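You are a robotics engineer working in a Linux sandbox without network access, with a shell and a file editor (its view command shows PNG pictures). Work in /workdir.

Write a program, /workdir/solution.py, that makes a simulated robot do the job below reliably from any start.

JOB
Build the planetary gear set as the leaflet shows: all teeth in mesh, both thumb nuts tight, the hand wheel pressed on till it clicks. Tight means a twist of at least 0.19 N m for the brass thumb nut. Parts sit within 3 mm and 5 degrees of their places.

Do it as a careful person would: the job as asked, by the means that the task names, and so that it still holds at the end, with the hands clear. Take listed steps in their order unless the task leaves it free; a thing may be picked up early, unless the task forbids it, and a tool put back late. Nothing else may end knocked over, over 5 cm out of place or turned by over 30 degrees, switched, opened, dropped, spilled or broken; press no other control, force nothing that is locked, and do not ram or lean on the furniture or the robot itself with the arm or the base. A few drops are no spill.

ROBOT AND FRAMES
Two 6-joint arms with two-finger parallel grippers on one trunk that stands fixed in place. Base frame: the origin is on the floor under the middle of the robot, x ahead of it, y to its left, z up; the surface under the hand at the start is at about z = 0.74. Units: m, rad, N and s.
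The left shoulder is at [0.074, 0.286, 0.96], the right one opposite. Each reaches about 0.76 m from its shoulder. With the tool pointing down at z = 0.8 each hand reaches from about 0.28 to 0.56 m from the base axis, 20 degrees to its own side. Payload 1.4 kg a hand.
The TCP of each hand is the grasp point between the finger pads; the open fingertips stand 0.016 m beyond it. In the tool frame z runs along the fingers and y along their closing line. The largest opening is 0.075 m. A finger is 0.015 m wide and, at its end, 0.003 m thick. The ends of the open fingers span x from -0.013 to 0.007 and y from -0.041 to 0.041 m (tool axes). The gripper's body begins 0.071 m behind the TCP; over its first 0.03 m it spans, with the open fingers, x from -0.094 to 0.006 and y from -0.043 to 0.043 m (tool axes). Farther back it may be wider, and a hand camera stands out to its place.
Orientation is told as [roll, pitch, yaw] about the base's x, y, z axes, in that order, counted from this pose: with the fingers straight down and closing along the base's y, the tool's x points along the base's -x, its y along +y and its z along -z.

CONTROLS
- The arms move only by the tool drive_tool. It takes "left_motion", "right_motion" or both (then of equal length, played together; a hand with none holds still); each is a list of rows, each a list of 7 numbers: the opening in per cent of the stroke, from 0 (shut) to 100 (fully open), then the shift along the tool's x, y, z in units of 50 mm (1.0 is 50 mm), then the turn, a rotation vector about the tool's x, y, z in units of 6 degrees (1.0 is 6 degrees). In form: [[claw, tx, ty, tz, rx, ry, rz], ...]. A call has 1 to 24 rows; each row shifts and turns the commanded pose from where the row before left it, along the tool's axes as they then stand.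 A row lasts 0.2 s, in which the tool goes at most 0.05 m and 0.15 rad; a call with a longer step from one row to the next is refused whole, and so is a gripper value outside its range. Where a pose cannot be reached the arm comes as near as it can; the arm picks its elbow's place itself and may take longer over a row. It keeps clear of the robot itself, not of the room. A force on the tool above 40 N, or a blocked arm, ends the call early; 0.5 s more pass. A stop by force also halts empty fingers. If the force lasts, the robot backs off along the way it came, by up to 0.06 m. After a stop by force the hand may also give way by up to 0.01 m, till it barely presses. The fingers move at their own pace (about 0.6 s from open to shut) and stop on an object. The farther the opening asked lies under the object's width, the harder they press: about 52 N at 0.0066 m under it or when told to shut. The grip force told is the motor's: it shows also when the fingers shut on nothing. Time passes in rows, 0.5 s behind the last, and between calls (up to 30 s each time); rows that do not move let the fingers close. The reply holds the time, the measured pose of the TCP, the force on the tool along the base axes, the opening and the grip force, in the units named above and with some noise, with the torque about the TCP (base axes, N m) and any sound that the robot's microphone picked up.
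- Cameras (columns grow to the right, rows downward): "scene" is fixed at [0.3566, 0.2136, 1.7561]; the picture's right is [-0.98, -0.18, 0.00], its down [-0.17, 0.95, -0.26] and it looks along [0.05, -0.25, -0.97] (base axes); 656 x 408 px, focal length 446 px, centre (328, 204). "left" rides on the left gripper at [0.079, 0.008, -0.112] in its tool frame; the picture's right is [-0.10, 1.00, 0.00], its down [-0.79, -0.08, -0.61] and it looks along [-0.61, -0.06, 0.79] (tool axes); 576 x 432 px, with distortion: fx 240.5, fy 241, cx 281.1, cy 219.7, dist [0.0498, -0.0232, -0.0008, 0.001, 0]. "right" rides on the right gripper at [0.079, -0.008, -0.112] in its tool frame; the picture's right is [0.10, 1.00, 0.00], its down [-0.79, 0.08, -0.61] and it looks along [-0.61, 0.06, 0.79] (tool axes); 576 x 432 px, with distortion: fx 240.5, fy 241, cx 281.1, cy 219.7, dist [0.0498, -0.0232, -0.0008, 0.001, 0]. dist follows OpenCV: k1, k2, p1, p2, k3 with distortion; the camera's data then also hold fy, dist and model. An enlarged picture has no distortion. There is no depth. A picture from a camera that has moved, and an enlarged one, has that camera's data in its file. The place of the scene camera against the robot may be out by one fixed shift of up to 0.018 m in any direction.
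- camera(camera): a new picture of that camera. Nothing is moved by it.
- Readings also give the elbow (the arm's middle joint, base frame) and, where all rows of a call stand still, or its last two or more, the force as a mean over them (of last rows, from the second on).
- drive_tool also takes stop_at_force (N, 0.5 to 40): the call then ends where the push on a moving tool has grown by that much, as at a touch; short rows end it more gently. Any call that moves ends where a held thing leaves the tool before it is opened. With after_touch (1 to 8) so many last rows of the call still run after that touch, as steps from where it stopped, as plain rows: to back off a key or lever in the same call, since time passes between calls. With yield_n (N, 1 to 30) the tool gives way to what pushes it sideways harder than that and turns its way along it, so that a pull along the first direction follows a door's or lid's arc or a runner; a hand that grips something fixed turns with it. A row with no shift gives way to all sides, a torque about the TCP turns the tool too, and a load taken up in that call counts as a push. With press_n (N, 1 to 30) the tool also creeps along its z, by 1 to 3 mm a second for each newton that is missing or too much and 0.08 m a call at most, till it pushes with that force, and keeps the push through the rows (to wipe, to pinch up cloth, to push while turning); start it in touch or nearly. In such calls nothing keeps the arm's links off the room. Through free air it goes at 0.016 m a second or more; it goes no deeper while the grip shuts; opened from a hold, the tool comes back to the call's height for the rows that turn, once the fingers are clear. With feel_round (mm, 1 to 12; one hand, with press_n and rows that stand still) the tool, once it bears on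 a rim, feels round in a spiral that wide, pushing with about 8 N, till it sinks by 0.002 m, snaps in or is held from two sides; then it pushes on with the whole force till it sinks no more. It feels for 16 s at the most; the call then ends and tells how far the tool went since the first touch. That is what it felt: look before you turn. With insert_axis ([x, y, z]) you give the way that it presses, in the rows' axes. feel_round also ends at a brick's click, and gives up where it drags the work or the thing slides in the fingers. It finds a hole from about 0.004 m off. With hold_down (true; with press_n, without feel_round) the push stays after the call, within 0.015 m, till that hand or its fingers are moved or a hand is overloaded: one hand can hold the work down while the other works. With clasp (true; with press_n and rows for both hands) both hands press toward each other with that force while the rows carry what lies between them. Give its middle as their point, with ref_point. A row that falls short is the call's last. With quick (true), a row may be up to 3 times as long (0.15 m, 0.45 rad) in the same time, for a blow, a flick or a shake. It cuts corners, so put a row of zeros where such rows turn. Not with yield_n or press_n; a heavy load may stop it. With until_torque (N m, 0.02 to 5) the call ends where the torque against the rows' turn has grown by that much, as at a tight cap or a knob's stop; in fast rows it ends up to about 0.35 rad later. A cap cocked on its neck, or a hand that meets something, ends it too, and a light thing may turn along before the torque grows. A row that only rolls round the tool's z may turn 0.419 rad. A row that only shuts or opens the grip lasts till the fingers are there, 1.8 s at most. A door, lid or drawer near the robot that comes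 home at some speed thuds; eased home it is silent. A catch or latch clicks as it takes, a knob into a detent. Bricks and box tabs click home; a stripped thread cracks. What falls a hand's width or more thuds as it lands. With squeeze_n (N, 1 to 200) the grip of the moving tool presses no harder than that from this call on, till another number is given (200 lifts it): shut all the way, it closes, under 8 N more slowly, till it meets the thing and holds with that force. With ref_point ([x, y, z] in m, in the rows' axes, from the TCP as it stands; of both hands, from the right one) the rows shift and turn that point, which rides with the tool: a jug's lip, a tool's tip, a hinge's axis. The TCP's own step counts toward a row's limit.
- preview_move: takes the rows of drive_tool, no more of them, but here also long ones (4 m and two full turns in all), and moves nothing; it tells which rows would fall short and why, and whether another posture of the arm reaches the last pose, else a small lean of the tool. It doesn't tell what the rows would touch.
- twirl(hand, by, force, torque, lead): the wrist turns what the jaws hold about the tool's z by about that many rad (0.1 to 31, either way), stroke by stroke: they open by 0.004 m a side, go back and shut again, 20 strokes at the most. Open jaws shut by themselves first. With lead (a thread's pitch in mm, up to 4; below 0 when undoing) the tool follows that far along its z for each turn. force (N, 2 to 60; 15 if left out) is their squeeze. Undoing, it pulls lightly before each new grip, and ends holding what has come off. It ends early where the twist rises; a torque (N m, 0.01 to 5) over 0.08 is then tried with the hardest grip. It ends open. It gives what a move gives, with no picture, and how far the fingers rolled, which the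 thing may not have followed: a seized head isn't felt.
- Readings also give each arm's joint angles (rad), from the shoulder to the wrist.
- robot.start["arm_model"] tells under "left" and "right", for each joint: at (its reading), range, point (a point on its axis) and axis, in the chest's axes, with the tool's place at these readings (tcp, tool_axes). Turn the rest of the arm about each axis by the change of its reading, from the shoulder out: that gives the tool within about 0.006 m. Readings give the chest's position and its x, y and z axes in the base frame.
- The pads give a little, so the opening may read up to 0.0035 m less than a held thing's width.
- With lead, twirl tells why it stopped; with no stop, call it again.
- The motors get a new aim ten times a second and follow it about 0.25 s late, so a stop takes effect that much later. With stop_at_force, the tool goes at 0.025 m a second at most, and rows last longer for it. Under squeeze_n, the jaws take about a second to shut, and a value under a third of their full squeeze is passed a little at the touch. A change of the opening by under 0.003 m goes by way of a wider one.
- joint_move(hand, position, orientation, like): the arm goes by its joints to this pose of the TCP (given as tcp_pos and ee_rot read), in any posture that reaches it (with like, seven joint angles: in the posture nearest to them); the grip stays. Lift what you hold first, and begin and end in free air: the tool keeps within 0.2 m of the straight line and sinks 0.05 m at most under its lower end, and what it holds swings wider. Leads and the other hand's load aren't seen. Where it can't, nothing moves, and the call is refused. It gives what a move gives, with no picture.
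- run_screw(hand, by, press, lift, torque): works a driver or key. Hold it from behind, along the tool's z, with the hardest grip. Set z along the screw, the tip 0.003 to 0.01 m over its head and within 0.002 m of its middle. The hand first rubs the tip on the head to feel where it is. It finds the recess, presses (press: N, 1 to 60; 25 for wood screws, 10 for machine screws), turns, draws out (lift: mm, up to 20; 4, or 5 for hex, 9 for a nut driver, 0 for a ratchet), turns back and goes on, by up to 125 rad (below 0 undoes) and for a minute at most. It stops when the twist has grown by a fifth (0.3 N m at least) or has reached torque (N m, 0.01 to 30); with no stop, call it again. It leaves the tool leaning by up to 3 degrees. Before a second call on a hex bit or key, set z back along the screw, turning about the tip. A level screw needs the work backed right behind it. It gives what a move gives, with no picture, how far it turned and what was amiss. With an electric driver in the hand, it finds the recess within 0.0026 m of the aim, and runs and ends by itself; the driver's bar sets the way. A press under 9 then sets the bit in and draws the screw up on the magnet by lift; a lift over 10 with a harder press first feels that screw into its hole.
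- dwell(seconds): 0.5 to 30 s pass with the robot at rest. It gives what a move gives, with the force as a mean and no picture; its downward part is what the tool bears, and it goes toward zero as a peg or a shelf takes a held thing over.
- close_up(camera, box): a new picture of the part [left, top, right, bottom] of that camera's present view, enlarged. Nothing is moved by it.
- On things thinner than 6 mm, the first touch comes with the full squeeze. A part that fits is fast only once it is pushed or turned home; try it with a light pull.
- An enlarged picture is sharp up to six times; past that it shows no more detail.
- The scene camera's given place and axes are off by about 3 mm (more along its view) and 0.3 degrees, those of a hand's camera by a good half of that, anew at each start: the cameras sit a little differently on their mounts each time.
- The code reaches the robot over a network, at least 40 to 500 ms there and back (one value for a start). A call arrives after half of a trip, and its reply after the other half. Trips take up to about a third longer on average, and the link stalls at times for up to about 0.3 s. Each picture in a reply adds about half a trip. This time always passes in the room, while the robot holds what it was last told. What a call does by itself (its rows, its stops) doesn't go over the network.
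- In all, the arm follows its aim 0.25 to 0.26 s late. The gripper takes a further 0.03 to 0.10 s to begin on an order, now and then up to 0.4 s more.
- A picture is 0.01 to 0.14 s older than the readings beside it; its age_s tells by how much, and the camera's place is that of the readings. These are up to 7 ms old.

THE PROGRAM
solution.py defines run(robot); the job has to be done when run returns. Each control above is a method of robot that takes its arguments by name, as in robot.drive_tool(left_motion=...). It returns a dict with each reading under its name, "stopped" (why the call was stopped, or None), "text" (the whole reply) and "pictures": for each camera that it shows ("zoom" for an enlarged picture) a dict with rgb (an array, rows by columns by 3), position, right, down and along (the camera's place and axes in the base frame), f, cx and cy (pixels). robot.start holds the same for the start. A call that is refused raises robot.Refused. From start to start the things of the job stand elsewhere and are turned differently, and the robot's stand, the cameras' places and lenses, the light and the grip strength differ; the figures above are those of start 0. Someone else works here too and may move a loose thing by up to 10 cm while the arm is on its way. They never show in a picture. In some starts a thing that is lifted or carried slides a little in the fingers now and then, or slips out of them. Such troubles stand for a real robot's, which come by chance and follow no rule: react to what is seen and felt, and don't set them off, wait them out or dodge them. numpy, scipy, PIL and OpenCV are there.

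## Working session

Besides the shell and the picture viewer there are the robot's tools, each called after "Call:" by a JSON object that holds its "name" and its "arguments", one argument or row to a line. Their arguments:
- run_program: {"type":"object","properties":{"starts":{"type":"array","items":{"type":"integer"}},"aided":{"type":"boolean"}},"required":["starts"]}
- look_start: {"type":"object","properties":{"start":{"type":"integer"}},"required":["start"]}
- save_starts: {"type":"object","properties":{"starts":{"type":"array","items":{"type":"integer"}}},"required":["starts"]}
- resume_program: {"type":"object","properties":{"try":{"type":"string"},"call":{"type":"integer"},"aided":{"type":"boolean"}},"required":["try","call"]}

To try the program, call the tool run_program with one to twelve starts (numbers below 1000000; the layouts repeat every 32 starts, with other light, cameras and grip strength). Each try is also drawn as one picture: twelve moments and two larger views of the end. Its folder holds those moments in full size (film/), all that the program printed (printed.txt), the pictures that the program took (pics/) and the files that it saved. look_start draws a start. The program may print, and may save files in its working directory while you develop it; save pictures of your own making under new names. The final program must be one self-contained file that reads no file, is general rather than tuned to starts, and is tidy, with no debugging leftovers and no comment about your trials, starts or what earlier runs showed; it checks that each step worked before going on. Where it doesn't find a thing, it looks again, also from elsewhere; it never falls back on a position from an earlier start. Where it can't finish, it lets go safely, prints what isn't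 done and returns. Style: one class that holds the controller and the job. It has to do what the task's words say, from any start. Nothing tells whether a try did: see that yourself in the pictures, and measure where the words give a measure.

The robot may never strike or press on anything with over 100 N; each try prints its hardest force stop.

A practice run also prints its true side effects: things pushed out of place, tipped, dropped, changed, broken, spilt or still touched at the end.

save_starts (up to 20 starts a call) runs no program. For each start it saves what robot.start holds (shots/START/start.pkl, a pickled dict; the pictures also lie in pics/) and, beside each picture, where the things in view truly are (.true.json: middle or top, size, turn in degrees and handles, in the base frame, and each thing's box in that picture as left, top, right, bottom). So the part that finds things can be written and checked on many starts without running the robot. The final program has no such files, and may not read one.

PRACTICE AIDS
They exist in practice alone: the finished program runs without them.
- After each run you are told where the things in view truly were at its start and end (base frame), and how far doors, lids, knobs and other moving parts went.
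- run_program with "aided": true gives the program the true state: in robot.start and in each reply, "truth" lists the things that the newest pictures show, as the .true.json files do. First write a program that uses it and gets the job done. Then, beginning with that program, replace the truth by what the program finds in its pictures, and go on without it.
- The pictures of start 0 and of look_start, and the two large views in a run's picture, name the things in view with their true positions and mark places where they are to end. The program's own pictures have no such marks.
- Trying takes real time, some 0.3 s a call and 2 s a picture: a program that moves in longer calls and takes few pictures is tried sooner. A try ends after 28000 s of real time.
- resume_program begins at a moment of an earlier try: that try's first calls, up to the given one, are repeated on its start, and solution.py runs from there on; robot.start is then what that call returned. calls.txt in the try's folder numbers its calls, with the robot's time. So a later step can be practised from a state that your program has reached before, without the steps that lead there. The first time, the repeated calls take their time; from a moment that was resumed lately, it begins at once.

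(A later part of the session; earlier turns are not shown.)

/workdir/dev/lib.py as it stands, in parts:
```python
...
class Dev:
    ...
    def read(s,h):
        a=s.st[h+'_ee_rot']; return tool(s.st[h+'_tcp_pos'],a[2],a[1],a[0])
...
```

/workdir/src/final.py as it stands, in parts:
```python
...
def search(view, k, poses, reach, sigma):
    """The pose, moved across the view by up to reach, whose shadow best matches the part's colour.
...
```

Call:
{"name": "run_program", "arguments": {
  "starts": [1,34,35,37,6,39,8,42,43,12,14,15],
  "aided": true
}}

```text
start 1: the program ran to its end; ended at 1558 s after 899 calls; force stops 0; side effects: none; picture: runs/024_start1/film.png
truly, at the start (base frame, m): gear plate middle [0.414, 0.114, 0.77], turned -176.0 degrees; sun gear middle [0.274, 0.424, 0.764], turned -12.0 degrees; planet gear middle [0.367, -0.114, 0.752], turned -47.0 degrees; planet gear middle [0.294, -0.179, 0.752], turned 171.0 degrees; planet gear middle [0.516, -0.054, 0.752], turned 75.0 degrees; planet gear middle [0.59, -0.099, 0.752], turned -48.0 degrees; ring gear middle [0.557, 0.418, 0.751], turned -19.0 degrees; spacer sleeve middle [0.367, 0.266, 0.754], turned 155.0 degrees; spacer sleeve middle [0.322, 0.493, 0.754], turned -46.0 degrees; gear bridge middle [0.234, 0.132, 0.744], turned 80.0 degrees; brass thumb nut middle [0.574, 0.227, 0.747], turned -48.0 degrees; brass thumb nut middle [0.613, 0.137, 0.747], turned -167.0 degrees; hand wheel middle [0.568, 0.033, 0.748], turned -18.0 degrees
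truly, at the end (base frame, m): gear plate middle [0.379, 0.077, 0.77], turned 158.0 degrees; planet gear middle [0.364, 0.11, 0.764], turned -7.0 degrees; planet gear middle [0.346, 0.063, 0.764], turned 173.0 degrees; planet gear middle [0.393, 0.044, 0.764], turned -96.0 degrees; planet gear middle [0.412, 0.091, 0.764], turned -35.0 degrees; ring gear middle [0.379, 0.077, 0.763], turned -2.0 degrees; spacer sleeve middle [0.299, 0.109, 0.766], turned -2.0 degrees; gear bridge middle [0.379, 0.077, 0.784], turned -22.0 degrees; brass thumb nut middle [0.459, 0.045, 0.795], turned -136.0 degrees; brass thumb nut middle [0.299, 0.109, 0.795], turned 165.0 degrees; hand wheel middle [0.378, 0.077, 0.798], turned -25.0 degrees
fitted 12 troubles 2 MB 198 TIMES {'drive_tool': [609.0, 2784.0, 1502.0], 'close_up': [243.0, 457.0, 0.0], 'camera': [2.0, 6.0, 0.0], 'dwell': [42.0, 223.0, 51.0], 'joint_move': [3.0, 4.0, 3.0]} cpu 162 wall 3655 17:20:08

start 34: the program ran to its end; ended at 1648 s after 892 calls; force stops 0; side effects: none; picture: runs/024_start34/film.png
truly, at the start (base frame, m): gear plate middle [0.481, -0.011, 0.77], turned -91.0 degrees; sun gear middle [0.299, 0.122, 0.764], turned 55.0 degrees; planet gear middle [0.479, -0.212, 0.752], turned -94.0 degrees; planet gear middle [0.365, -0.252, 0.752], turned 92.0 degrees; planet gear middle [0.282, 0.045, 0.752], turned -58.0 degrees; planet gear middle [0.368, -0.179, 0.752], turned -105.0 degrees; ring gear middle [0.54, 0.241, 0.751], turned -40.0 degrees; spacer sleeve middle [0.388, 0.132, 0.754], turned 109.0 degrees; spacer sleeve middle [0.367, 0.087, 0.754], turned 91.0 degrees; gear bridge middle [0.648, 0.035, 0.744], turned -96.0 degrees; brass thumb nut middle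 [0.425, -0.248, 0.747], turned 98.0 degrees; brass thumb nut middle [0.349, -0.079, 0.747], turned -142.0 degrees; hand wheel middle [0.571, -0.216, 0.748], turned 73.0 degrees
truly, at the end (base frame, m): gear plate middle [0.411, -0.004, 0.77], turned -81.0 degrees; sun gear middle [0.412, -0.004, 0.776], turned -21.0 degrees; planet gear middle [0.432, 0.025, 0.764], turned 25.0 degrees; planet gear middle [0.39, -0.033, 0.764], turned 144.0 degrees; planet gear middle [0.382, 0.017, 0.764], turned -66.0 degrees; planet gear middle [0.44, -0.025, 0.764], turned -125.0 degrees; ring gear middle [0.411, -0.003, 0.763], turned -81.0 degrees; spacer sleeve middle [0.398, 0.081, 0.766], turned 87.0 degrees; spacer sleeve middle [0.426, -0.089, 0.766], turned 69.0 degrees; gear bridge middle [0.412, -0.004, 0.784], turned -81.0 degrees; brass thumb nut middle [0.398, 0.081, 0.795], turned -166.0 degrees; brass thumb nut middle [0.425, -0.089, 0.795], turned 167.0 degrees; hand wheel middle [0.412, -0.004, 0.798], turned 122.0 degrees
fitted 12 troubles 1 MB 196 TIMES {'drive_tool': [607.0, 2774.0, 1601.0], 'close_up': [248.0, 503.0, 0.0], 'camera': [2.0, 5.0, 0.0], 'dwell': [33.0, 194.0, 44.0], 'joint_move': [2.0, 2.0, 2.0]} cpu 166 wall 3670 17:20:02

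start 35: the program ran to its end; ended at 1490 s after 930 calls; force stops 0; side effects: none; picture: runs/024_start35/film.png
truly, at the start (base frame, m): gear plate middle [0.574, -0.03, 0.77], turned -6.0 degrees; sun gear middle [0.465, 0.11, 0.764], turned -105.0 degrees; planet gear middle [0.49, -0.219, 0.752], turned -98.0 degrees; planet gear middle [0.448, -0.287, 0.752], turned 8.0 degrees; planet gear middle [0.352, -0.331, 0.752], turned 83.0 degrees; planet gear middle [0.714, -0.291, 0.752], turned 133.0 degrees; ring gear middle [0.553, 0.234, 0.751], turned 9.0 degrees; spacer sleeve middle [0.631, 0.097, 0.754], turned 64.0 degrees; spacer sleeve middle [0.399, 0.326, 0.754], turned -34.0 degrees; gear bridge middle [0.366, -0.101, 0.744], turned -114.0 degrees; brass thumb nut middle [0.339, -0.233, 0.747], turned 81.0 degrees; brass thumb nut middle [0.462, -0.341, 0.747], turned 96.0 degrees; hand wheel middle [0.602, -0.207, 0.748], turned 166.0 degrees
truly, at the end (base frame, m): gear plate middle [0.413, -0.155, 0.77], turned -5.0 degrees; sun gear middle [0.413, -0.155, 0.776], turned -121.0 degrees; planet gear middle [0.436, -0.183, 0.764], turned -83.0 degrees; planet gear middle [0.44, -0.132, 0.764], turned 36.0 degrees; planet gear middle [0.385, -0.179, 0.764], turned 127.0 degrees; planet gear middle [0.389, -0.128, 0.764], turned -173.0 degrees; ring gear middle [0.413, -0.156, 0.763], turned 14.0 degrees; spacer sleeve middle [0.498, -0.162, 0.766], turned -15.0 degrees; gear bridge middle [0.413, -0.156, 0.784], turned -5.0 degrees; brass thumb nut middle [0.498, -0.162, 0.795], turned 85.0 degrees; brass thumb nut middle [0.327, -0.148, 0.795], turned 125.0 degrees; hand wheel middle [0.413, -0.155, 0.798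], turned 172.0 degrees
fitted 12 troubles 0 MB 197 TIMES {'drive_tool': [641.0, 2660.0, 1458.0], 'close_up': [258.0, 461.0, 0.0], 'camera': [2.0, 5.0, 0.0], 'dwell': [27.0, 131.0, 30.0], 'joint_move': [2.0, 2.0, 2.0]} cpu 167 wall 3451 17:19:23

start 37: the program ran to its end; ended at 1755 s after 917 calls; force stops 0; side effects: none; picture: runs/024_start37/film.png
truly, at the start (base frame, m): gear plate middle [0.569, -0.069, 0.77], turned 100.0 degrees; sun gear middle [0.363, 0.205, 0.764], turned 30.0 degrees; planet gear middle [0.426, -0.043, 0.752], turned -44.0 degrees; planet gear middle [0.341, -0.345, 0.752], turned -163.0 degrees; planet gear middle [0.501, -0.24, 0.752], turned 13.0 degrees; planet gear middle [0.493, -0.345, 0.752], turned 32.0 degrees; ring gear middle [0.572, 0.137, 0.751], turned -95.0 degrees; spacer sleeve middle [0.443, 0.049, 0.754], turned 168.0 degrees; spacer sleeve middle [0.396, 0.276, 0.754], turned -72.0 degrees; gear bridge middle [0.332, -0.036, 0.744], turned -71.0 degrees; brass thumb nut middle [0.344, -0.244, 0.747], turned 95.0 degrees; brass thumb nut middle [0.649, -0.33, 0.747], turned -159.0 degrees; hand wheel middle [0.411, -0.345, 0.748], turned 7.0 degrees
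truly, at the end (base frame, m): gear plate middle [0.402, -0.009, 0.77], turned 108.0 degrees; planet gear middle [0.37, 0.007, 0.764], turned -29.0 degrees; planet gear middle [0.418, 0.023, 0.764], turned -28.0 degrees; planet gear middle [0.434, -0.026, 0.764], turned 2.0 degrees; planet gear middle [0.386, -0.041, 0.764], turned 93.0 degrees; ring gear middle [0.403, -0.009, 0.763], turned -82.0 degrees; spacer sleeve middle [0.429, -0.091, 0.766], turned 156.0 degrees; gear bridge middle [0.402, -0.009, 0.784], turned -72.0 degrees; brass thumb nut middle [0.429, -0.091, 0.795], turned 73.0 degrees; brass thumb nut middle [0.375, 0.073, 0.795], turned -144.0 degrees; hand wheel middle [0.402, -0.009, 0.798], turned 79.0 degrees
fitted 12 troubles 0 MB 197 TIMES {'drive_tool': [633.0, 2919.0, 1708.0], 'close_up': [250.0, 534.0, 0.0], 'camera': [2.0, 6.0, 0.0], 'dwell': [30.0, 164.0, 42.0], 'joint_move': [2.0, 2.0, 2.0]} cpu 169 wall 3815 17:20:09

start 6: the program ran to its end; ended at 1214 s after 701 calls; force stops 0; side effects: none; picture: runs/024_start6/film.png
truly, at the start (base frame, m): gear plate middle [0.535, 0.032, 0.77], turned -81.0 degrees; sun gear middle [0.351, 0.221, 0.764], turned 15.0 degrees; planet gear middle [0.278, -0.154, 0.752], turned 96.0 degrees; planet gear middle [0.449, -0.187, 0.752], turned -36.0 degrees; planet gear middle [0.379, -0.249, 0.752], turned 94.0 degrees; planet gear middle [0.581, -0.127, 0.752], turned 119.0 degrees; ring gear middle [0.492, 0.307, 0.751], turned -35.0 degrees; spacer sleeve middle [0.439, -0.115, 0.754], turned -5.0 degrees; spacer sleeve middle [0.412, 0.115, 0.754], turned -151.0 degrees; gear bridge middle [0.288, -0.006, 0.744], turned -77.0 degrees; brass thumb nut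 middle [0.363, -0.119, 0.747], turned 151.0 degrees; brass thumb nut middle [0.272, -0.242, 0.747], turned -159.0 degrees; hand wheel middle [0.682, -0.153, 0.748], turned 70.0 degrees
truly, at the end (base frame, m): gear plate middle [0.459, -0.069, 0.77], turned -145.0 degrees; sun gear middle [0.459, -0.069, 0.776], turned -84.0 degrees; planet gear middle [0.423, -0.063, 0.764], turned 49.0 degrees; planet gear middle [0.452, -0.105, 0.764], turned -162.0 degrees; planet gear middle [0.465, -0.034, 0.764], turned 139.0 degrees; planet gear middle [0.494, -0.076, 0.764], turned 77.0 degrees; ring gear middle [0.458, -0.07, 0.763], turned -146.0 degrees; spacer sleeve middle [0.388, -0.118, 0.766], turned -12.0 degrees; spacer sleeve middle [0.53, -0.02, 0.766], turned 124.0 degrees; gear bridge middle [0.459, -0.069, 0.784], turned -146.0 degrees; brass thumb nut middle [0.388, -0.118, 0.795], turned 54.0 degrees; brass thumb nut middle [0.53, -0.02, 0.801], turned 172.0 degrees; hand wheel middle [0.682, -0.153, 0.748], turned 70.0 degrees
fitted 11 troubles 10 MB 197 TIMES {'drive_tool': [465.0, 1977.0, 1189.0], 'close_up': [218.0, 468.0, 0.0], 'camera': [2.0, 5.0, 0.0], 'dwell': [15.0, 73.0, 20.0], 'joint_move': [1.0, 1.0, 1.0]} cpu 136 wall 2688 17:18:42

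start 39: the program ran to its end; ended at 1062 s after 688 calls; force stops 0; side effects: none; picture: runs/024_start39/film.png
truly, at the start (base frame, m): gear plate middle [0.455, 0.041, 0.77], turned -78.0 degrees; sun gear middle [0.297, 0.288, 0.764], turned -82.0 degrees; planet gear middle [0.405, -0.233, 0.752], turned 68.0 degrees; planet gear middle [0.255, -0.104, 0.752], turned -65.0 degrees; planet gear middle [0.511, -0.189, 0.752], turned 165.0 degrees; planet gear middle [0.268, -0.204, 0.752], turned 65.0 degrees; ring gear middle [0.505, 0.309, 0.751], turned 128.0 degrees; spacer sleeve middle [0.194, 0.174, 0.754], turned -119.0 degrees; spacer sleeve middle [0.217, 0.265, 0.754], turned 177.0 degrees; gear bridge middle [0.286, 0.12, 0.744], turned 110.0 degrees; brass thumb nut middle [0.45, -0.136, 0.747], turned -149.0 degrees; brass thumb nut middle [0.331, -0.124, 0.747], turned 46.0 degrees; hand wheel middle [0.58, -0.193, 0.748], turned -11.0 degrees; gear set leaflet middle [0.734, 0.022, 0.873], turned -94.0 degrees
truly, at the end (base frame, m): gear plate middle [0.414, -0.028, 0.77], turned -116.0 degrees; sun gear middle [0.415, -0.028, 0.776], turned -148.0 degrees; planet gear middle [0.403, 0.006, 0.764], turned 79.0 degrees; planet gear middle [0.381, -0.039, 0.764], turned -98.0 degrees; planet gear middle [0.449, -0.016, 0.764], turned 79.0 degrees; planet gear middle [0.426, -0.062, 0.764], turned 22.0 degrees; ring gear middle [0.415, -0.028, 0.763], turned 25.0 degrees; spacer sleeve middle [0.373, -0.093, 0.766], turned -39.0 degrees; spacer sleeve middle [0.452, 0.049, 0.766], turned 17.0 degrees; gear bridge middle [0.415, -0.028, 0.784], turned 64.0 degrees; brass thumb nut middle [0.377, -0.105, 0.795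], turned 161.0 degrees; brass thumb nut middle [0.331, -0.124, 0.747], turned 46.0 degrees; hand wheel middle [0.58, -0.193, 0.748], turned -11.0 degrees
fitted 10 troubles 10 MB 199 TIMES {'drive_tool': [441.0, 1699.0, 1037.0], 'close_up': [226.0, 404.0, 0.0], 'camera': [2.0, 5.0, 0.0], 'dwell': [18.0, 88.0, 19.0], 'joint_move': [1.0, 1.0, 1.0]} cpu 136 wall 2355 17:18:41

start 8: the program ran to its end; ended at 1493 s after 868 calls; force stops 0; side effects: none; picture: runs/024_start8/film.png
truly, at the start (base frame, m): gear plate middle [0.527, -0.105, 0.77], turned -61.0 degrees; sun gear middle [0.299, 0.137, 0.764], turned 146.0 degrees; planet gear middle [0.438, -0.286, 0.752], turned -108.0 degrees; planet gear middle [0.394, -0.364, 0.752], turned -105.0 degrees; planet gear middle [0.359, -0.026, 0.752], turned -46.0 degrees; planet gear middle [0.291, -0.339, 0.752], turned 108.0 degrees; ring gear middle [0.588, 0.181, 0.751], turned -113.0 degrees; spacer sleeve middle [0.417, 0.137, 0.754], turned 72.0 degrees; spacer sleeve middle [0.486, 0.059, 0.754], turned 110.0 degrees; gear bridge middle [0.265, -0.134, 0.744], turned 79.0 degrees; brass thumb nut middle [0.332, -0.176, 0.747], turned -11.0 degrees; brass thumb nut middle [0.589, -0.324, 0.747], turned -131.0 degrees; hand wheel middle [0.604, -0.386, 0.748], turned 113.0 degrees
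truly, at the end (base frame, m): gear plate middle [0.443, -0.034, 0.77], turned -92.0 degrees; sun gear middle [0.443, -0.035, 0.776], turned 118.0 degrees; planet gear middle [0.417, -0.059, 0.764], turned -137.0 degrees; planet gear middle [0.468, -0.061, 0.764], turned -138.0 degrees; planet gear middle [0.419, -0.008, 0.764], turned -76.0 degrees; planet gear middle [0.47, -0.01, 0.764], turned -166.0 degrees; ring gear middle [0.443, -0.035, 0.763], turned -112.0 degrees; spacer sleeve middle [0.447, 0.051, 0.766], turned 24.0 degrees; spacer sleeve middle [0.44, -0.12, 0.766], turned 63.0 degrees; gear bridge middle [0.443, -0.034, 0.784], turned -92.0 degrees; brass thumb nut middle [0.44, -0.12, 0.795], turned -65.0 degrees; brass thumb nut middle [0.447, 0.051, 0.795], turned -104.0 degrees; hand wheel middle [0.443, -0.035, 0.798], turned 162.0 degrees
fitted 12 troubles 1 MB 198 TIMES {'drive_tool': [590.0, 2650.0, 1450.0], 'close_up': [241.0, 476.0, 0.0], 'camera': [2.0, 6.0, 0.0], 'dwell': [33.0, 185.0, 40.0], 'joint_move': [2.0, 2.0, 2.0]} cpu 163 wall 3502 17:18:43

start 42: the program ran to its end; ended at 1764 s after 1261 calls; force stops 0; side effects: none; picture: runs/024_start42/film.png
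truly, at the start (base frame, m): gear plate middle [0.53, 0.025, 0.77], turned -90.0 degrees; sun gear middle [0.435, 0.397, 0.764], turned 68.0 degrees; planet gear middle [0.422, -0.129, 0.752], turned 7.0 degrees; planet gear middle [0.488, -0.222, 0.752], turned -92.0 degrees; planet gear middle [0.412, -0.035, 0.752], turned 87.0 degrees; planet gear middle [0.712, -0.121, 0.752], turned 166.0 degrees; ring gear middle [0.578, 0.244, 0.751], turned 143.0 degrees; spacer sleeve middle [0.415, 0.153, 0.754], turned -21.0 degrees; spacer sleeve middle [0.416, 0.253, 0.754], turned 102.0 degrees; gear bridge middle [0.342, 0.016, 0.744], turned -99.0 degrees; brass thumb nut middle [0.555, -0.213, 0.747], turned -25.0 degrees; brass thumb nut middle [0.402, -0.196, 0.747], turned 106.0 degrees; hand wheel middle [0.68, -0.021, 0.748], turned 165.0 degrees
truly, at the end (base frame, m): gear plate middle [0.441, -0.044, 0.77], turned -146.0 degrees; sun gear middle [0.441, -0.044, 0.776], turned -55.0 degrees; planet gear middle [0.406, -0.037, 0.764], turned -42.0 degrees; planet gear middle [0.448, -0.009, 0.764], turned -101.0 degrees; planet gear middle [0.476, -0.051, 0.764], turned 109.0 degrees; planet gear middle [0.434, -0.079, 0.764], turned 138.0 degrees; ring gear middle [0.441, -0.044, 0.763], turned 74.0 degrees; spacer sleeve middle [0.512, 0.004, 0.766], turned -122.0 degrees; spacer sleeve middle [0.37, -0.093, 0.766], turned -74.0 degrees; gear bridge middle [0.441, -0.044, 0.784], turned -146.0 degrees; brass thumb nut middle [0.512, 0.005, 0.801], turned -35.0 degrees; brass thumb nut middle [0.37, -0.093, 0.795], turned 21.0 degrees; hand wheel middle [0.68, -0.021, 0.748], turned 165.0 degrees
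fitted 11 troubles 12 MB 198 TIMES {'drive_tool': [949.0, 3053.0, 1746.0], 'close_up': [295.0, 534.0, 0.0], 'camera': [2.0, 5.0, 0.0], 'dwell': [12.0, 54.0, 14.0], 'joint_move': [3.0, 5.0, 2.0]} cpu 231 wall 3908 17:19:17

start 43: the program ran to its end; ended at 1551 s after 920 calls; force stops 0; side effects: none; picture: runs/024_start43/film.png
truly, at the start (base frame, m): gear plate middle [0.501, -0.076, 0.77], turned -85.0 degrees; sun gear middle [0.659, 0.045, 0.764], turned 162.0 degrees; planet gear middle [0.46, -0.253, 0.752], turned -93.0 degrees; planet gear middle [0.337, -0.345, 0.752], turned -24.0 degrees; planet gear middle [0.547, -0.256, 0.752], turned -104.0 degrees; planet gear middle [0.477, -0.349, 0.752], turned -20.0 degrees; ring gear middle [0.612, 0.217, 0.751], turned 176.0 degrees; spacer sleeve middle [0.253, 0.121, 0.754], turned 133.0 degrees; spacer sleeve middle [0.269, 0.074, 0.754], turned -81.0 degrees; gear bridge middle [0.346, -0.049, 0.744], turned -100.0 degrees; brass thumb nut middle [0.302, -0.21, 0.747], turned -165.0 degrees; brass thumb nut middle [0.622, -0.28, 0.747], turned -12.0 degrees; hand wheel middle [0.667, -0.115, 0.748], turned 21.0 degrees
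truly, at the end (base frame, m): gear plate middle [0.405, 0.001, 0.77], turned -96.0 degrees; sun gear middle [0.405, 0.001, 0.776], turned 112.0 degrees; planet gear middle [0.378, -0.022, 0.764], turned -47.0 degrees; planet gear middle [0.383, 0.029, 0.764], turned 11.0 degrees; planet gear middle [0.433, 0.024, 0.764], turned -79.0 degrees; planet gear middle [0.428, -0.027, 0.764], turned 12.0 degrees; ring gear middle [0.406, 0.001, 0.763], turned 175.0 degrees; gear bridge middle [0.405, 0.001, 0.784], turned -96.0 degrees; brass thumb nut middle [0.397, -0.085, 0.795], turned 170.0 degrees; brass thumb nut middle [0.414, 0.086, 0.795], turned -10.0 degrees; hand wheel middle [0.405, 0.001, 0.798], turned 30.0 degrees
fitted 12 troubles 0 MB 198 TIMES {'drive_tool': [624.0, 2758.0, 1497.0], 'close_up': [250.0, 469.0, 0.0], 'camera': [2.0, 4.0, 0.0], 'dwell': [42.0, 207.0, 51.0], 'joint_move': [2.0, 2.0, 2.0]} cpu 164 wall 3627 17:19:25

start 12: the program ran to its end; ended at 1413 s after 887 calls; force stops 0; side effects: none; picture: runs/024_start12/film.png
truly, at the start (base frame, m): gear plate middle [0.543, 0.044, 0.77], turned -168.0 degrees; sun gear middle [0.309, 0.337, 0.764], turned 35.0 degrees; planet gear middle [0.323, -0.124, 0.752], turned 35.0 degrees; planet gear middle [0.536, -0.15, 0.752], turned -180.0 degrees; planet gear middle [0.409, -0.119, 0.752], turned -69.0 degrees; planet gear middle [0.628, -0.245, 0.752], turned -121.0 degrees; ring gear middle [0.557, 0.246, 0.751], turned 39.0 degrees; spacer sleeve middle [0.447, 0.386, 0.754], turned -132.0 degrees; spacer sleeve middle [0.425, 0.248, 0.754], turned -163.0 degrees; gear bridge middle [0.314, 0.019, 0.744], turned -105.0 degrees; brass thumb nut middle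 [0.477, -0.145, 0.747], turned 32.0 degrees; brass thumb nut middle [0.358, -0.226, 0.747], turned -67.0 degrees; hand wheel middle [0.625, -0.172, 0.748], turned 118.0 degrees
truly, at the end (base frame, m): gear plate middle [0.361, 0.029, 0.77], turned 180.0 degrees; planet gear middle [0.335, 0.004, 0.764], turned 45.0 degrees; planet gear middle [0.335, 0.055, 0.764], turned -16.0 degrees; planet gear middle [0.386, 0.004, 0.764], turned -105.0 degrees; planet gear middle [0.386, 0.054, 0.764], turned -76.0 degrees; ring gear middle [0.361, 0.029, 0.763], turned -10.0 degrees; gear bridge middle [0.361, 0.029, 0.784], turned -1.0 degrees; brass thumb nut middle [0.447, 0.029, 0.795], turned -106.0 degrees; brass thumb nut middle [0.275, 0.03, 0.795], turned -72.0 degrees; hand wheel middle [0.36, 0.029, 0.798], turned 175.0 degrees
fitted 12 troubles 1 MB 196 TIMES {'drive_tool': [611.0, 2816.0, 1379.0], 'close_up': [242.0, 425.0, 0.0], 'camera': [2.0, 5.0, 0.0], 'dwell': [30.0, 128.0, 32.0], 'joint_move': [2.0, 2.0, 2.0]} cpu 166 wall 3562 17:19:22

start 14: the program ran to its end; ended at 1097 s after 701 calls; force stops 0; side effects: none; picture: runs/024_start14/film.png
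truly, at the start (base frame, m): gear plate middle [0.479, 0.086, 0.77], turned -85.0 degrees; sun gear middle [0.312, 0.131, 0.764], turned -87.0 degrees; planet gear middle [0.482, -0.143, 0.752], turned 133.0 degrees; planet gear middle [0.412, -0.193, 0.752], turned -81.0 degrees; planet gear middle [0.26, -0.192, 0.752], turned -161.0 degrees; planet gear middle [0.263, -0.112, 0.752], turned -32.0 degrees; ring gear middle [0.546, 0.337, 0.751], turned -30.0 degrees; spacer sleeve middle [0.253, 0.063, 0.754], turned 3.0 degrees; spacer sleeve middle [0.321, 0.293, 0.754], turned -178.0 degrees; gear bridge middle [0.343, -0.013, 0.744], turned 92.0 degrees; brass thumb nut middle [0.643, -0.06, 0.747], turned 177.0 degrees; brass thumb nut middle [0.528, -0.062, 0.747], turned -108.0 degrees; hand wheel middle [0.573, -0.163, 0.748], turned -66.0 degrees
truly, at the end (base frame, m): gear plate middle [0.424, -0.005, 0.77], turned -116.0 degrees; sun gear middle [0.424, -0.005, 0.776], turned -117.0 degrees; planet gear middle [0.39, -0.017, 0.764], turned 139.0 degrees; planet gear middle [0.412, 0.029, 0.764], turned -13.0 degrees; planet gear middle [0.435, -0.04, 0.764], turned 78.0 degrees; planet gear middle [0.458, 0.006, 0.764], turned 17.0 degrees; ring gear middle [0.424, -0.006, 0.763], turned -107.0 degrees; spacer sleeve middle [0.386, -0.082, 0.766], turned -21.0 degrees; gear bridge middle [0.424, -0.005, 0.784], turned 64.0 degrees; brass thumb nut middle [0.716, -0.099, 0.747], turned -174.0 degrees; brass thumb nut middle [0.386, -0.082, 0.795], turned 89.0 degrees; hand wheel middle [0.573, -0.163, 0.748], turned -66.0 degrees
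fitted 10 troubles 10 MB 197 TIMES {'drive_tool': [450.0, 1698.0, 1059.0], 'close_up': [226.0, 421.0, 0.0], 'camera': [2.0, 6.0, 0.0], 'joint_move': [2.0, 3.0, 2.0], 'dwell': [21.0, 102.0, 24.0]} cpu 136 wall 2383 17:20:15

start 15: the program ran to its end; ended at 1556 s after 860 calls; force stops 0; side effects: none; picture: runs/024_start15/film.png
truly, at the start (base frame, m): gear plate middle [0.592, -0.012, 0.77], turned 170.0 degrees; sun gear middle [0.446, 0.324, 0.764], turned 56.0 degrees; planet gear middle [0.438, -0.2, 0.752], turned -87.0 degrees; planet gear middle [0.362, -0.281, 0.752], turned 159.0 degrees; planet gear middle [0.315, -0.143, 0.752], turned 82.0 degrees; planet gear middle [0.629, -0.192, 0.752], turned -42.0 degrees; ring gear middle [0.62, 0.249, 0.751], turned -31.0 degrees; spacer sleeve middle [0.317, 0.249, 0.754], turned 7.0 degrees; spacer sleeve middle [0.444, 0.263, 0.754], turned -168.0 degrees; gear bridge middle [0.397, 0.069, 0.744], turned 114.0 degrees; brass thumb nut middle [0.542, -0.146, 0.747], turned -86.0 degrees; brass thumb nut middle [0.483, -0.269, 0.747], turned 27.0 degrees; hand wheel middle [0.386, -0.101, 0.748], turned -83.0 degrees
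truly, at the end (base frame, m): gear plate middle [0.453, 0.091, 0.77], turned -88.0 degrees; sun gear middle [0.453, 0.091, 0.776], turned 137.0 degrees; planet gear middle [0.477, 0.117, 0.764], turned 31.0 degrees; planet gear middle [0.427, 0.115, 0.764], turned -58.0 degrees; planet gear middle [0.479, 0.066, 0.764], turned -59.0 degrees; planet gear middle [0.428, 0.065, 0.764], turned 91.0 degrees; ring gear middle [0.453, 0.091, 0.763], turned 37.0 degrees; gear bridge middle [0.453, 0.091, 0.784], turned -88.0 degrees; brass thumb nut middle [0.45, 0.177, 0.801], turned -55.0 degrees; brass thumb nut middle [0.456, 0.005, 0.795], turned 31.0 degrees; hand wheel middle [0.383, -0.097, 0.761], turned -54.0 degrees; gear set leaflet middle [0.841, -0.082, 0.873], turned -92.0 degrees
fitted 11 troubles 10 MB 197 TIMES {'drive_tool': [573.0, 2357.0, 1521.0], 'close_up': [258.0, 533.0, 0.0], 'camera': [2.0, 5.0, 0.0], 'dwell': [24.0, 128.0, 31.0], 'joint_move': [3.0, 8.0, 3.0]} cpu 155 wall 3208 17:18:43
```

```bash
cd /workdir; for s in 1 34 35 37 6 39 8 42 43 12 14 15; do echo == $s; grep -h "A step has\|Traceback\|Error" runs/024_start$s/log.txt | cut -c1-150 | uniq -c; done
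```

```text
== 1
      2 A step has failed: the left hand has lost its hold.
== 34
      1 A step has failed: the sun gear is not where it was.
== 35
== 37
== 6
      1 A step has failed: the ring gear is not where it was.
      1 Traceback (most recent call last):
      1 IndexError: list index out of range
      1 Traceback (most recent call last):
      1 IndexError: list index out of range
      1 Traceback (most recent call last):
      1 IndexError: list index out of range
== 39
      1 A step has failed: the spacer sleeve is not where it was.
      3 A step has failed: the right arm fell short (None).
      6 A step has failed: the place of the thumb nut is out of reach.
== 8
      1 A step has failed: the spacer sleeve is not where it was.
== 42
      1 A step has failed: the thumb nut does not tighten.
      1 A step has failed: the fingers did not close on the thumb nut.
      1 A step has failed: the thumb nut does not tighten.
      1 Traceback (most recent call last):
      1 IndexError: list index out of range
      1 Traceback (most recent call last):
      1 IndexError: list index out of range
      1 Traceback (most recent call last):
      1 IndexError: list index out of range
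== 43
== 12
      1 A step has failed: the fingers did not close on the thumb nut.
== 14
      1 A step has failed: the left hand has lost its hold.
      1 A step has failed: the thumb nut is not where it was.
      8 A step has failed: there is no free place that the thumb nut can be taken to.
== 15
      1 A step has failed: the plate is not where it was.
      1 A step has failed: the fingers did not close on the hand wheel.
      8 A step has failed: the hand wheel is not where it was.
```

```bash
cd /workdir; for s in 6 39; do echo == $s; awk '/insert thumb/{f=1} f' runs/024_start$s/log.txt | grep -v "settle\|check \|descend" | cut -c1-200 | awk '/stroke False/{n++; if(n<11){skip=1; next}} {if (n>=10 || n==0) print}' | head -48; done
```

```text
== 6
[477-493] insert thumb nut (1, 0, 0) elbow 0.90 t 828.0 cpu 3.5
   [497] plate 0.82/702 d [-0.  -0.4  0.1] r [ 0.5 -0.2 -0.1] at (400.7 22.3 740.1 yaw 99.2 lean 0.5) TRUE [ 0.  10.8 -0.1] tilt 0
STATE 498 t 832.0 17:45:28
[498-503] survey (400.7 22.3 740.0 yaw 99.2 lean 0.0) th(272,-252|1.00) ha(684,-164|0.94) cpu 0.6
   [507] plate 0.81/690 d [-0.3  0.7 -1.3] r [ 0.2 -0.7 -0.3] at (400.3 23.0 738.7 yaw 99.0 lean 0.7) TRUE [ 0.5 10.3  1.3] tilt 0
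   [509] plate 0.86/711 d [-0.5  0.  -1.1] r [ 0.6 -0.6  0.1] at (399.9 23.1 738.9 yaw 99.0 lean 0.8) TRUE [ 0.8 10.2  1.1] tilt 0
   [606] plate 0.73/678 d [ 2.1 -7.9  0.6] r [ 0.4 -0.1 -4.4] at (459.3 -59.2 740.6 yaw 46.2 lean 0.4) TRUE [-0.4 12.4 -0.6] tilt 0
[610-611] stroke False z 19.8 est 0.6 M [-0.4, 0.33, 0.06] F [2.7, 1.4, 6.2] cpu 0.0
   [616] plate 0.75/653 d [ 0.7 -6.6  0.3] r [ 0.5 -0.  -3.2] at (460.0 -65.8 740.3 yaw 43.0 lean 0.5) TRUE [-0.2 12.  -0.3] tilt 0
[620-621] stroke False z 20.2 est 0.1 M [-0.48, 0.09, 0.11] F [0.1, 0.8, 5.3] cpu 0.0
   [626] plate 0.72/646 d [-2.5 -0.9  0.3] r [ 0.6  0.1 -2.6] at (457.4 -66.7 740.3 yaw 40.4 lean 0.6) TRUE [ 0.3 11.9 -0.3] tilt 0
   [631] !! stopped in row 17 (right hand): the torque grew by the amount asked; the commanded pose is now the measured one | ["right joints allow a turn about the tool's z of: [2.094, -2.094]", 'stop
[630-652] stroke True z 19.8 est 0.0 M [0.17, 0.02, 0.27] F [0.7, -1.6, 8.5] cpu 0.1
   [656] plate 0.79/399 d [  1.7 -13.7   0.6] r [ 0.2  0.2 -6. ] at (459.2 -80.4 740.6 yaw 34.4 lean 0.3) TRUE [-0.3 11.4 -0.6] tilt 0
STATE 657 t 1150.4 18:01:40
[657-663] survey (459.2 -80.4 740.0 yaw 34.4 lean 0.0) th(272,-252|1.00) ha(684,-164|0.94) cpu 0.6
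   [665] thumb nut 0.99/230 d [-0.7 -1.2  1.1] r [0.  0.1 3.5] at (271.8 -253.2 741.1 yaw 3.5 lean 0.1) TRUE [ 0.2 11.2 -1.1] tilt 0
   [668] thumb nut 0.98/229 d [-0.2 -0.4  0.1] r [ 0.   0.  -0.1] at (271.6 -253.6 741.2 yaw 63.4 lean 0.0) TRUE [ 0.4 11.6 -1.2] tilt 0
   [673] thumb nut 1.00/156 d [ 0.5  0.1 -0.3] r [0.1 0.  0.1] at (270.3 -253.4 759.5 yaw 63.4 lean 0.6) TRUE [-0.4 10.3 -0.5] tilt 0
[663-673] pick thumb nut right tilt 20 cost 5.2 w 24.2 cpu 0.6
   [675] thumb nut 1.00/156 d [ 0.  -0.4 -0.1] r [ 0. -0.  0.] at (529.2 -33.3 816.6 yaw 34.4 lean 0.2) TRUE [-1.3 11.3  0.4] tilt 0
   [676] plate 0.89/424 d [ 0.1  0.3 -0. ] r [ 0.3 -0.1 -0.1] at (459.2 -80.1 740.0 yaw 34.3 lean 0.3) TRUE [-0.3 11.3  0. ] tilt 0
   [678] thumb nut 1.00/156 d [-0.3 -1.4 -0.5] r [ 0.1  0.3 -0.1] at (529.2 -33.4 812.3 yaw 34.3 lean 0.4) TRUE [-0.2 11.4  0.7] tilt 0
   [679] plate 0.89/433 d [-0.1 -0.1 -0. ] r [ 0.3 -0.1  0. ] at (459.1 -80.2 740.0 yaw 34.3 lean 0.3) TRUE [-0.2 11.4  0. ] tilt 0
[679-685] lower True err [ 0.6 -0.1 -0.7] 0.4 lead [-5.8 -2.9 -6.5] F [0.9, 0.1, 0.8] cpu 0.0
[673-685] insert thumb nut (1, 0, 20) elbow 0.58 t 1195.2 cpu 2.7
   [689] plate 0.92/443 d [ 0.5 -0.9  0.1] r [ 0.3 -0.1 -0.1] at (459.6 -81.1 740.1 yaw 34.2 lean 0.3) TRUE [-0.6 12.3 -0.1] tilt 0
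STATE 690 t 1199.0 18:03:08
[690-695] survey (459.6 -81.1 740.0 yaw 34.2 lean 0.0) ha(684,-164|0.94) cpu 0.6
Traceback (most recent call last):
  File "<string>", line 8, in main
  File "solution.py", line 1510, in attempt
    return step()
  File "solution.py", line 1488, in step
    self.tighten(slack[0])
    ~~~~~~~~~~~~^^^^^^^^^^
  File "solution.py", line 1340, in tighten
    self.travel(arm, self.aloft(arm, self.arc(arm, nut)[0]))
                                     ~~~~~~~~~~~~~~~~~~^^^
IndexError: list index out of range
STATE 695 t 1209.4 18:03:20
[695-698] survey (459.6 -81.1 740.0 yaw 34.2 lean 0.0) ha(684,-164|0.94) cpu 0.5
Traceback (most recent call last):
  File "<string>", line 8, in main
  File "solution.py", line 1510, in attempt
    return step()
  File "solution.py", line 1488, in step
    self.tighten(slack[0])
== 39
[496-508] insert thumb nut (1, 0, 0) elbow 1.25 t 767.2 cpu 3.7
   [512] plate 0.78/643 d [ 1.1 -1.4 -0.8] r [-0.1 -0.4  0.1] at (362.8 29.1 739.2 yaw 101.2 lean 0.4) TRUE [ 3.2 -8.9  0.8] tilt 0
STATE 513 t 770.4 17:43:51
[513-518] survey (362.8 29.1 740.0 yaw 101.2 lean 0.0) ha(570,-161|0.73) th(605,-290|0.70) cpu 0.6
   [522] plate 0.81/651 d [-2.5  2.7 -2.2] r [ 0.6 -0.6 -0.1] at (360.4 31.8 737.8 yaw 101.1 lean 0.8) TRUE [  5.3 -11.6   2.2] tilt 0
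   [524] plate 0.79/651 d [ 0.4 -0.  -2.3] r [ 0.4 -0.7 -0. ] at (360.8 31.8 737.7 yaw 101.1 lean 0.8) TRUE [  4.9 -11.5   2.3] tilt 0
   [615] plate 0.85/823 d [ 5.4 -6.6 -0.2] r [ 0.1 -0.3 -4.1] at (395.4 4.5 739.8 yaw 79.1 lean 0.3) TRUE [ 3.5 -9.4  0.2] tilt 0
[618-619] stroke False z 19.4 est 0.6 M [0.06, 0.13, 0.05] F [0.9, -1.4, 4.6] cpu 0.0
   [624] plate 0.82/813 d [ 5.3 -6.5 -0.1] r [ 0.1 -0.3 -4.9] at (400.8 -2.0 739.9 yaw 74.1 lean 0.3) TRUE [ 4.2 -9.9  0.1] tilt 0
[626-627] stroke False z 18.0 est 0.1 M [-0.08, 0.14, 0.02] F [0.8, -0.2, 4.4] cpu 0.0
   [632] plate 0.86/839 d [ 6.1 -7.9 -0. ] r [ 0.2 -0.1 -4.8] at (406.9 -9.9 740.0 yaw 69.4 lean 0.3) TRUE [ 3. -9.  0.] tilt 0
   [637] !! stopped in row 12 (right hand): the torque grew by the amount asked; the commanded pose is now the measured one | ["right joints allow a turn about the tool's z of: [2.618, -1.571]", 'stop
[636-662] stroke True z 17.9 est 0.0 M [0.05, 0.19, 0.29] F [0.1, -1.2, 8.9] cpu 0.1
   [666] plate 0.83/407 d [ 2.4 -8.   0.4] r [ 0.5 -0.1 -5.2] at (409.3 -17.9 740.4 yaw 64.2 lean 0.5) TRUE [  4.5 -10.   -0.4] tilt 0
STATE 667 t 1048.2 17:57:23
[667-673] survey (736.3 179.3 740.0 yaw 0.0 lean 0.0) ha(570,-161|0.73) th(384,-243|0.66) cpu 0.7
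A step has failed: the place of the thumb nut is out of reach.
STATE 673 t 1057.3 17:57:35
[673-676] survey (736.3 179.3 740.0 yaw 0.0 lean 0.0) ha(570,-161|0.73) th(384,-243|0.67) cpu 0.6
A step has failed: the place of the thumb nut is out of reach.
STATE 676 t 1057.3 17:57:39
[676-679] survey (736.3 179.3 740.0 yaw 0.0 lean 0.0) ha(570,-161|0.73) th(606,-290|0.67) cpu 0.5
A step has failed: the place of the thumb nut is out of reach.
STATE 679 t 1057.3 17:57:43
[679-682] survey (736.3 179.3 740.0 yaw 0.0 lean 0.0) ha(570,-161|0.73) th(384,-243|0.66) cpu 0.7
A step has failed: the place of the thumb nut is out of reach.
STATE 682 t 1057.3 17:57:48
[682-685] survey (736.3 179.3 740.0 yaw 0.0 lean 0.0) ha(570,-161|0.73) th(384,-243|0.67) cpu 0.5
A step has failed: the place of the thumb nut is out of reach.
STATE 685 t 1057.3 17:57:52
[685-688] survey (736.3 179.3 740.0 yaw 0.0 lean 0.0) ha(570,-161|0.73) th(384,-243|0.66) cpu 0.6
A step has failed: the place of the thumb nut is out of reach.
STATE 688 t 1057.3
```

```bash
cd /workdir; cat > dev/drift.py <<'EOF'
import sys,re,glob,numpy as np
for d in sorted(glob.glob(f'/workdir/runs/{int(sys.argv[1]):03d}_start*')):
    try: L=open(d+'/log.txt').read().splitlines()
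    except Exception: continue
    cur=None; out=[]; first=None; n=0; last=None; stops=0
    for l in L:
        m=re.search(r'\] plate .* at \((\S+) (\S+) \S+ yaw (\S+)',l)
        if m:
            last=np.array([float(x) for x in m.groups()])
            if cur=='done':
                out.append(f'{n} strokes {stops} stops centre {(last-first)[:2].round()} turn {((last-first)[2]+180)%360-180:.0f}'); cur=None; n=0; stops=0
        if 'torque grew' in l: stops+=1
        if 'stroke' in l:
            if n==0: first=last
            n+=1
            if 'True' in l: cur='done'
    if n: out.append(f'OPEN {n} strokes centre {(last-first)[:2].round()} turn {((last-first)[2]+180)%360-180:.0f}')
    print(d.split('_')[-1],' | '.join(out))
EOF
python3 dev/drift.py 24; echo; python3 dev/drift.py 20; grep -h "stroke\|\] plate" runs/024_start42/log.txt | tail -150 | cut -c1-125 | sed -n '1,200p' | awk '/stroke/{print}' | cut -c1-110 | tail -42
```

```text
start1 13 strokes 1 stops centre [30. 24.] turn -26 | 13 strokes 1 stops centre [ 0. -0.] turn -1
start12 13 strokes 1 stops centre [-18. -13.] turn 4 | 13 strokes 1 stops centre [15.  6.] turn -17
start14 13 strokes 1 stops centre [ 39. -44.] turn -31
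start15 13 strokes 1 stops centre [-4. -3.] turn -3 | 2 strokes 1 stops centre [ 47. -29.] turn -75
start34 13 strokes 1 stops centre [ 3. -2.] turn 0 | 13 strokes 2 stops centre [5. 4.] turn 2
start35 13 strokes 1 stops centre [-7. -2.] turn -1 | 13 strokes 1 stops centre [ 12. -28.] turn 13
start37 13 strokes 1 stops centre [ 4. -0.] turn -2 | 13 strokes 1 stops centre [-2.  2.] turn 1
start39 13 strokes 1 stops centre [ 48. -50.] turn -37
start42 13 strokes 1 stops centre [ 43. -76.] turn -47 | OPEN 55 strokes centre [21. 12.] turn -8
start43 13 strokes 1 stops centre [12. -4.] turn -6 | 13 strokes 1 stops centre [5. 8.] turn -6
start6 13 strokes 1 stops centre [  59. -104.] turn -65
start8 13 strokes 1 stops centre [ 52. -25.] turn -31 | 13 strokes 1 stops centre [3. 4.] turn -1

start0 13 strokes 11 stops centre [ 3. -6.] turn -2 | 13 strokes 13 stops centre [2. 1.] turn -1
start1 
start10 
start11 
start2 
start3 
start4 13 strokes 13 stops centre [-0. -8.] turn -3 | 13 strokes 13 stops centre [2. 4.] turn -1
start5 
start7 
start9 13 strokes 13 stops centre [ 2. -3.] turn -0 | 13 strokes 13 stops centre [3. 4.] turn -1
[859-860] stroke False z 21.1 est 4.2 M [0.01, -0.03, 0.0] F [0.9, -0.5, 0.6] cpu 0.0
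[869-870] stroke False z 20.5 est 4.1 M [0.0, -0.06, 0.03] F [0.5, -0.1, 0.0] cpu 0.0
[879-880] stroke False z 24.9 est 3.9 M [0.01, -0.19, 0.01] F [0.0, 0.2, 0.6] cpu 0.0
[889-890] stroke False z 21.4 est 3.8 M [-0.01, -0.33, 0.01] F [-0.3, 0.4, 0.8] cpu 0.0
[899-900] stroke False z 23.2 est 3.7 M [0.07, -0.1, 0.05] F [2.0, -1.6, -0.8] cpu 0.0
[923-924] stroke False z 19.4 est 3.6 M [0.51, 0.31, 0.1] F [2.9, -3.1, 8.8] cpu 0.0
[934-935] stroke False z 23.7 est 3.4 M [0.12, 0.39, -0.04] F [3.5, -2.0, 0.6] cpu 0.0
[944-945] stroke False z 20.8 est 3.3 M [-0.05, -0.03, -0.03] F [0.9, -0.1, -0.1] cpu 0.0
[954-955] stroke False z 23.8 est 3.2 M [0.06, -0.19, 0.01] F [-3.4, 1.2, 0.1] cpu 0.0
[964-965] stroke False z 24.4 est 3.1 M [-0.08, -0.13, -0.06] F [-0.3, 1.1, 0.2] cpu 0.0
[974-975] stroke False z 20.3 est 2.9 M [-0.02, -0.09, 0.0] F [-4.2, 1.4, 0.3] cpu 0.0
[984-985] stroke False z 20.0 est 2.8 M [0.24, 0.21, 0.04] F [0.0, -1.1, 1.2] cpu 0.0
[1013-1013] stroke False z 31.7 est 2.8 M [-0.01, -0.01, 0.01] F [-0.4, -0.1, 0.0] cpu 0.0
[1021-1021] stroke False z 29.2 est 2.8 M [-0.2, -0.2, -0.04] F [-1.2, 2.3, 0.3] cpu 0.0
[1029-1029] stroke False z 29.2 est 2.8 M [-0.05, 0.0, 0.03] F [0.4, -0.7, 0.9] cpu 0.0
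[1035-1035] stroke False z 23.9 est 2.8 M [0.02, 0.03, -0.03] F [-0.7, -0.1, 0.1] cpu 0.0
[1041-1041] stroke False z 21.9 est 2.8 M [0.02, 0.03, 0.04] F [1.0, -0.9, 1.1] cpu 0.0
[1049-1049] stroke False z 26.9 est 2.8 M [0.0, 0.0, 0.0] F [0.4, -0.4, 0.5] cpu 0.0
[1057-1057] stroke False z 30.8 est 2.8 M [-0.1, -0.1, 0.0] F [-2.0, 0.9, 0.6] cpu 0.0
[1065-1065] stroke False z 29.5 est 2.8 M [0.03, 0.01, 0.0] F [-0.2, 0.3, -0.1] cpu 0.0
[1072-1072] stroke False z 19.7 est 2.8 M [0.02, -0.02, -0.03] F [-1.9, 0.9, 0.6] cpu 0.0
[1077-1077] stroke False z 23.5 est 2.8 M [0.08, 0.1, 0.02] F [1.9, -1.8, 0.7] cpu 0.0
[1085-1085] stroke False z 19.2 est 2.8 M [0.01, 0.04, 0.01] F [0.4, 0.4, 0.0] cpu 0.0
[1093-1093] stroke False z 19.3 est 2.8 M [0.0, -0.03, -0.02] F [-0.9, -0.1, 0.4] cpu 0.0
[1101-1101] stroke False z 22.8 est 2.8 M [0.0, -0.01, 0.02] F [-1.5, 0.0, 0.1] cpu 0.0
[1109-1109] stroke False z 25.1 est 2.8 M [-0.05, -0.01, -0.04] F [-0.7, -0.5, 0.1] cpu 0.0
[1117-1117] stroke False z 25.3 est 2.8 M [-0.13, -0.12, 0.0] F [-1.6, 1.4, 0.1] cpu 0.0
[1125-1125] stroke False z 26.0 est 2.8 M [-0.08, -0.06, -0.04] F [0.9, -0.9, 0.3] cpu 0.0
[1133-1133] stroke False z 27.7 est 2.8 M [-0.17, -0.2, -0.03] F [-1.1, 1.4, 0.7] cpu 0.0
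[1141-1141] stroke False z 24.9 est 2.8 M [-0.12, -0.07, -0.01] F [-0.8, 1.6, 0.4] cpu 0.0
[1161-1161] stroke False z 27.4 est 2.8 M [0.03, -0.06, 0.0] F [-1.7, 0.4, 1.5] cpu 0.0
[1169-1169] stroke False z 23.3 est 2.8 M [0.0, 0.04, 0.04] F [0.8, -0.4, 0.2] cpu 0.0
[1177-1177] stroke False z 20.8 est 2.8 M [-0.03, 0.07, -0.04] F [0.1, 1.1, 0.2] cpu 0.0
[1185-1185] stroke False z 31.4 est 2.8 M [0.03, 0.01, 0.03] F [-0.6, 1.4, 0.8] cpu 0.0
[1193-1193] stroke False z 26.4 est 2.8 M [0.0, -0.03, -0.04] F [-1.0, 0.8, 0.7] cpu 0.0
[1201-1201] stroke False z 27.5 est 2.8 M [-0.15, -0.2, -0.06] F [0.0, 2.3, 0.4] cpu 0.0
[1209-1209] stroke False z 24.4 est 2.8 M [-0.04, 0.0, 0.02] F [0.8, -1.1, 1.1] cpu 0.0
[1217-1217] stroke False z 29.1 est 2.8 M [-0.15, -0.09, -0.05] F [0.6, -0.2, 1.4] cpu 0.0
[1225-1225] stroke False z 31.3 est 2.8 M [0.0, 0.0, 0.02] F [-0.2, -0.9, 0.8] cpu 0.0
[1233-1233] stroke False z 30.1 est 2.8 M [-0.01, -0.04, -0.01] F [0.4, 0.3, 1.9] cpu 0.0
[1241-1241] stroke False z 30.1 est 2.8 M [0.03, 0.0, -0.01] F [-0.8, 0.1, 2.4] cpu 0.0
[1249-1249] stroke False z 28.0 est 2.8 M [0.01, 0.06, 0.01] F [-0.1, -0.4, 1.3] cpu 0.0
```

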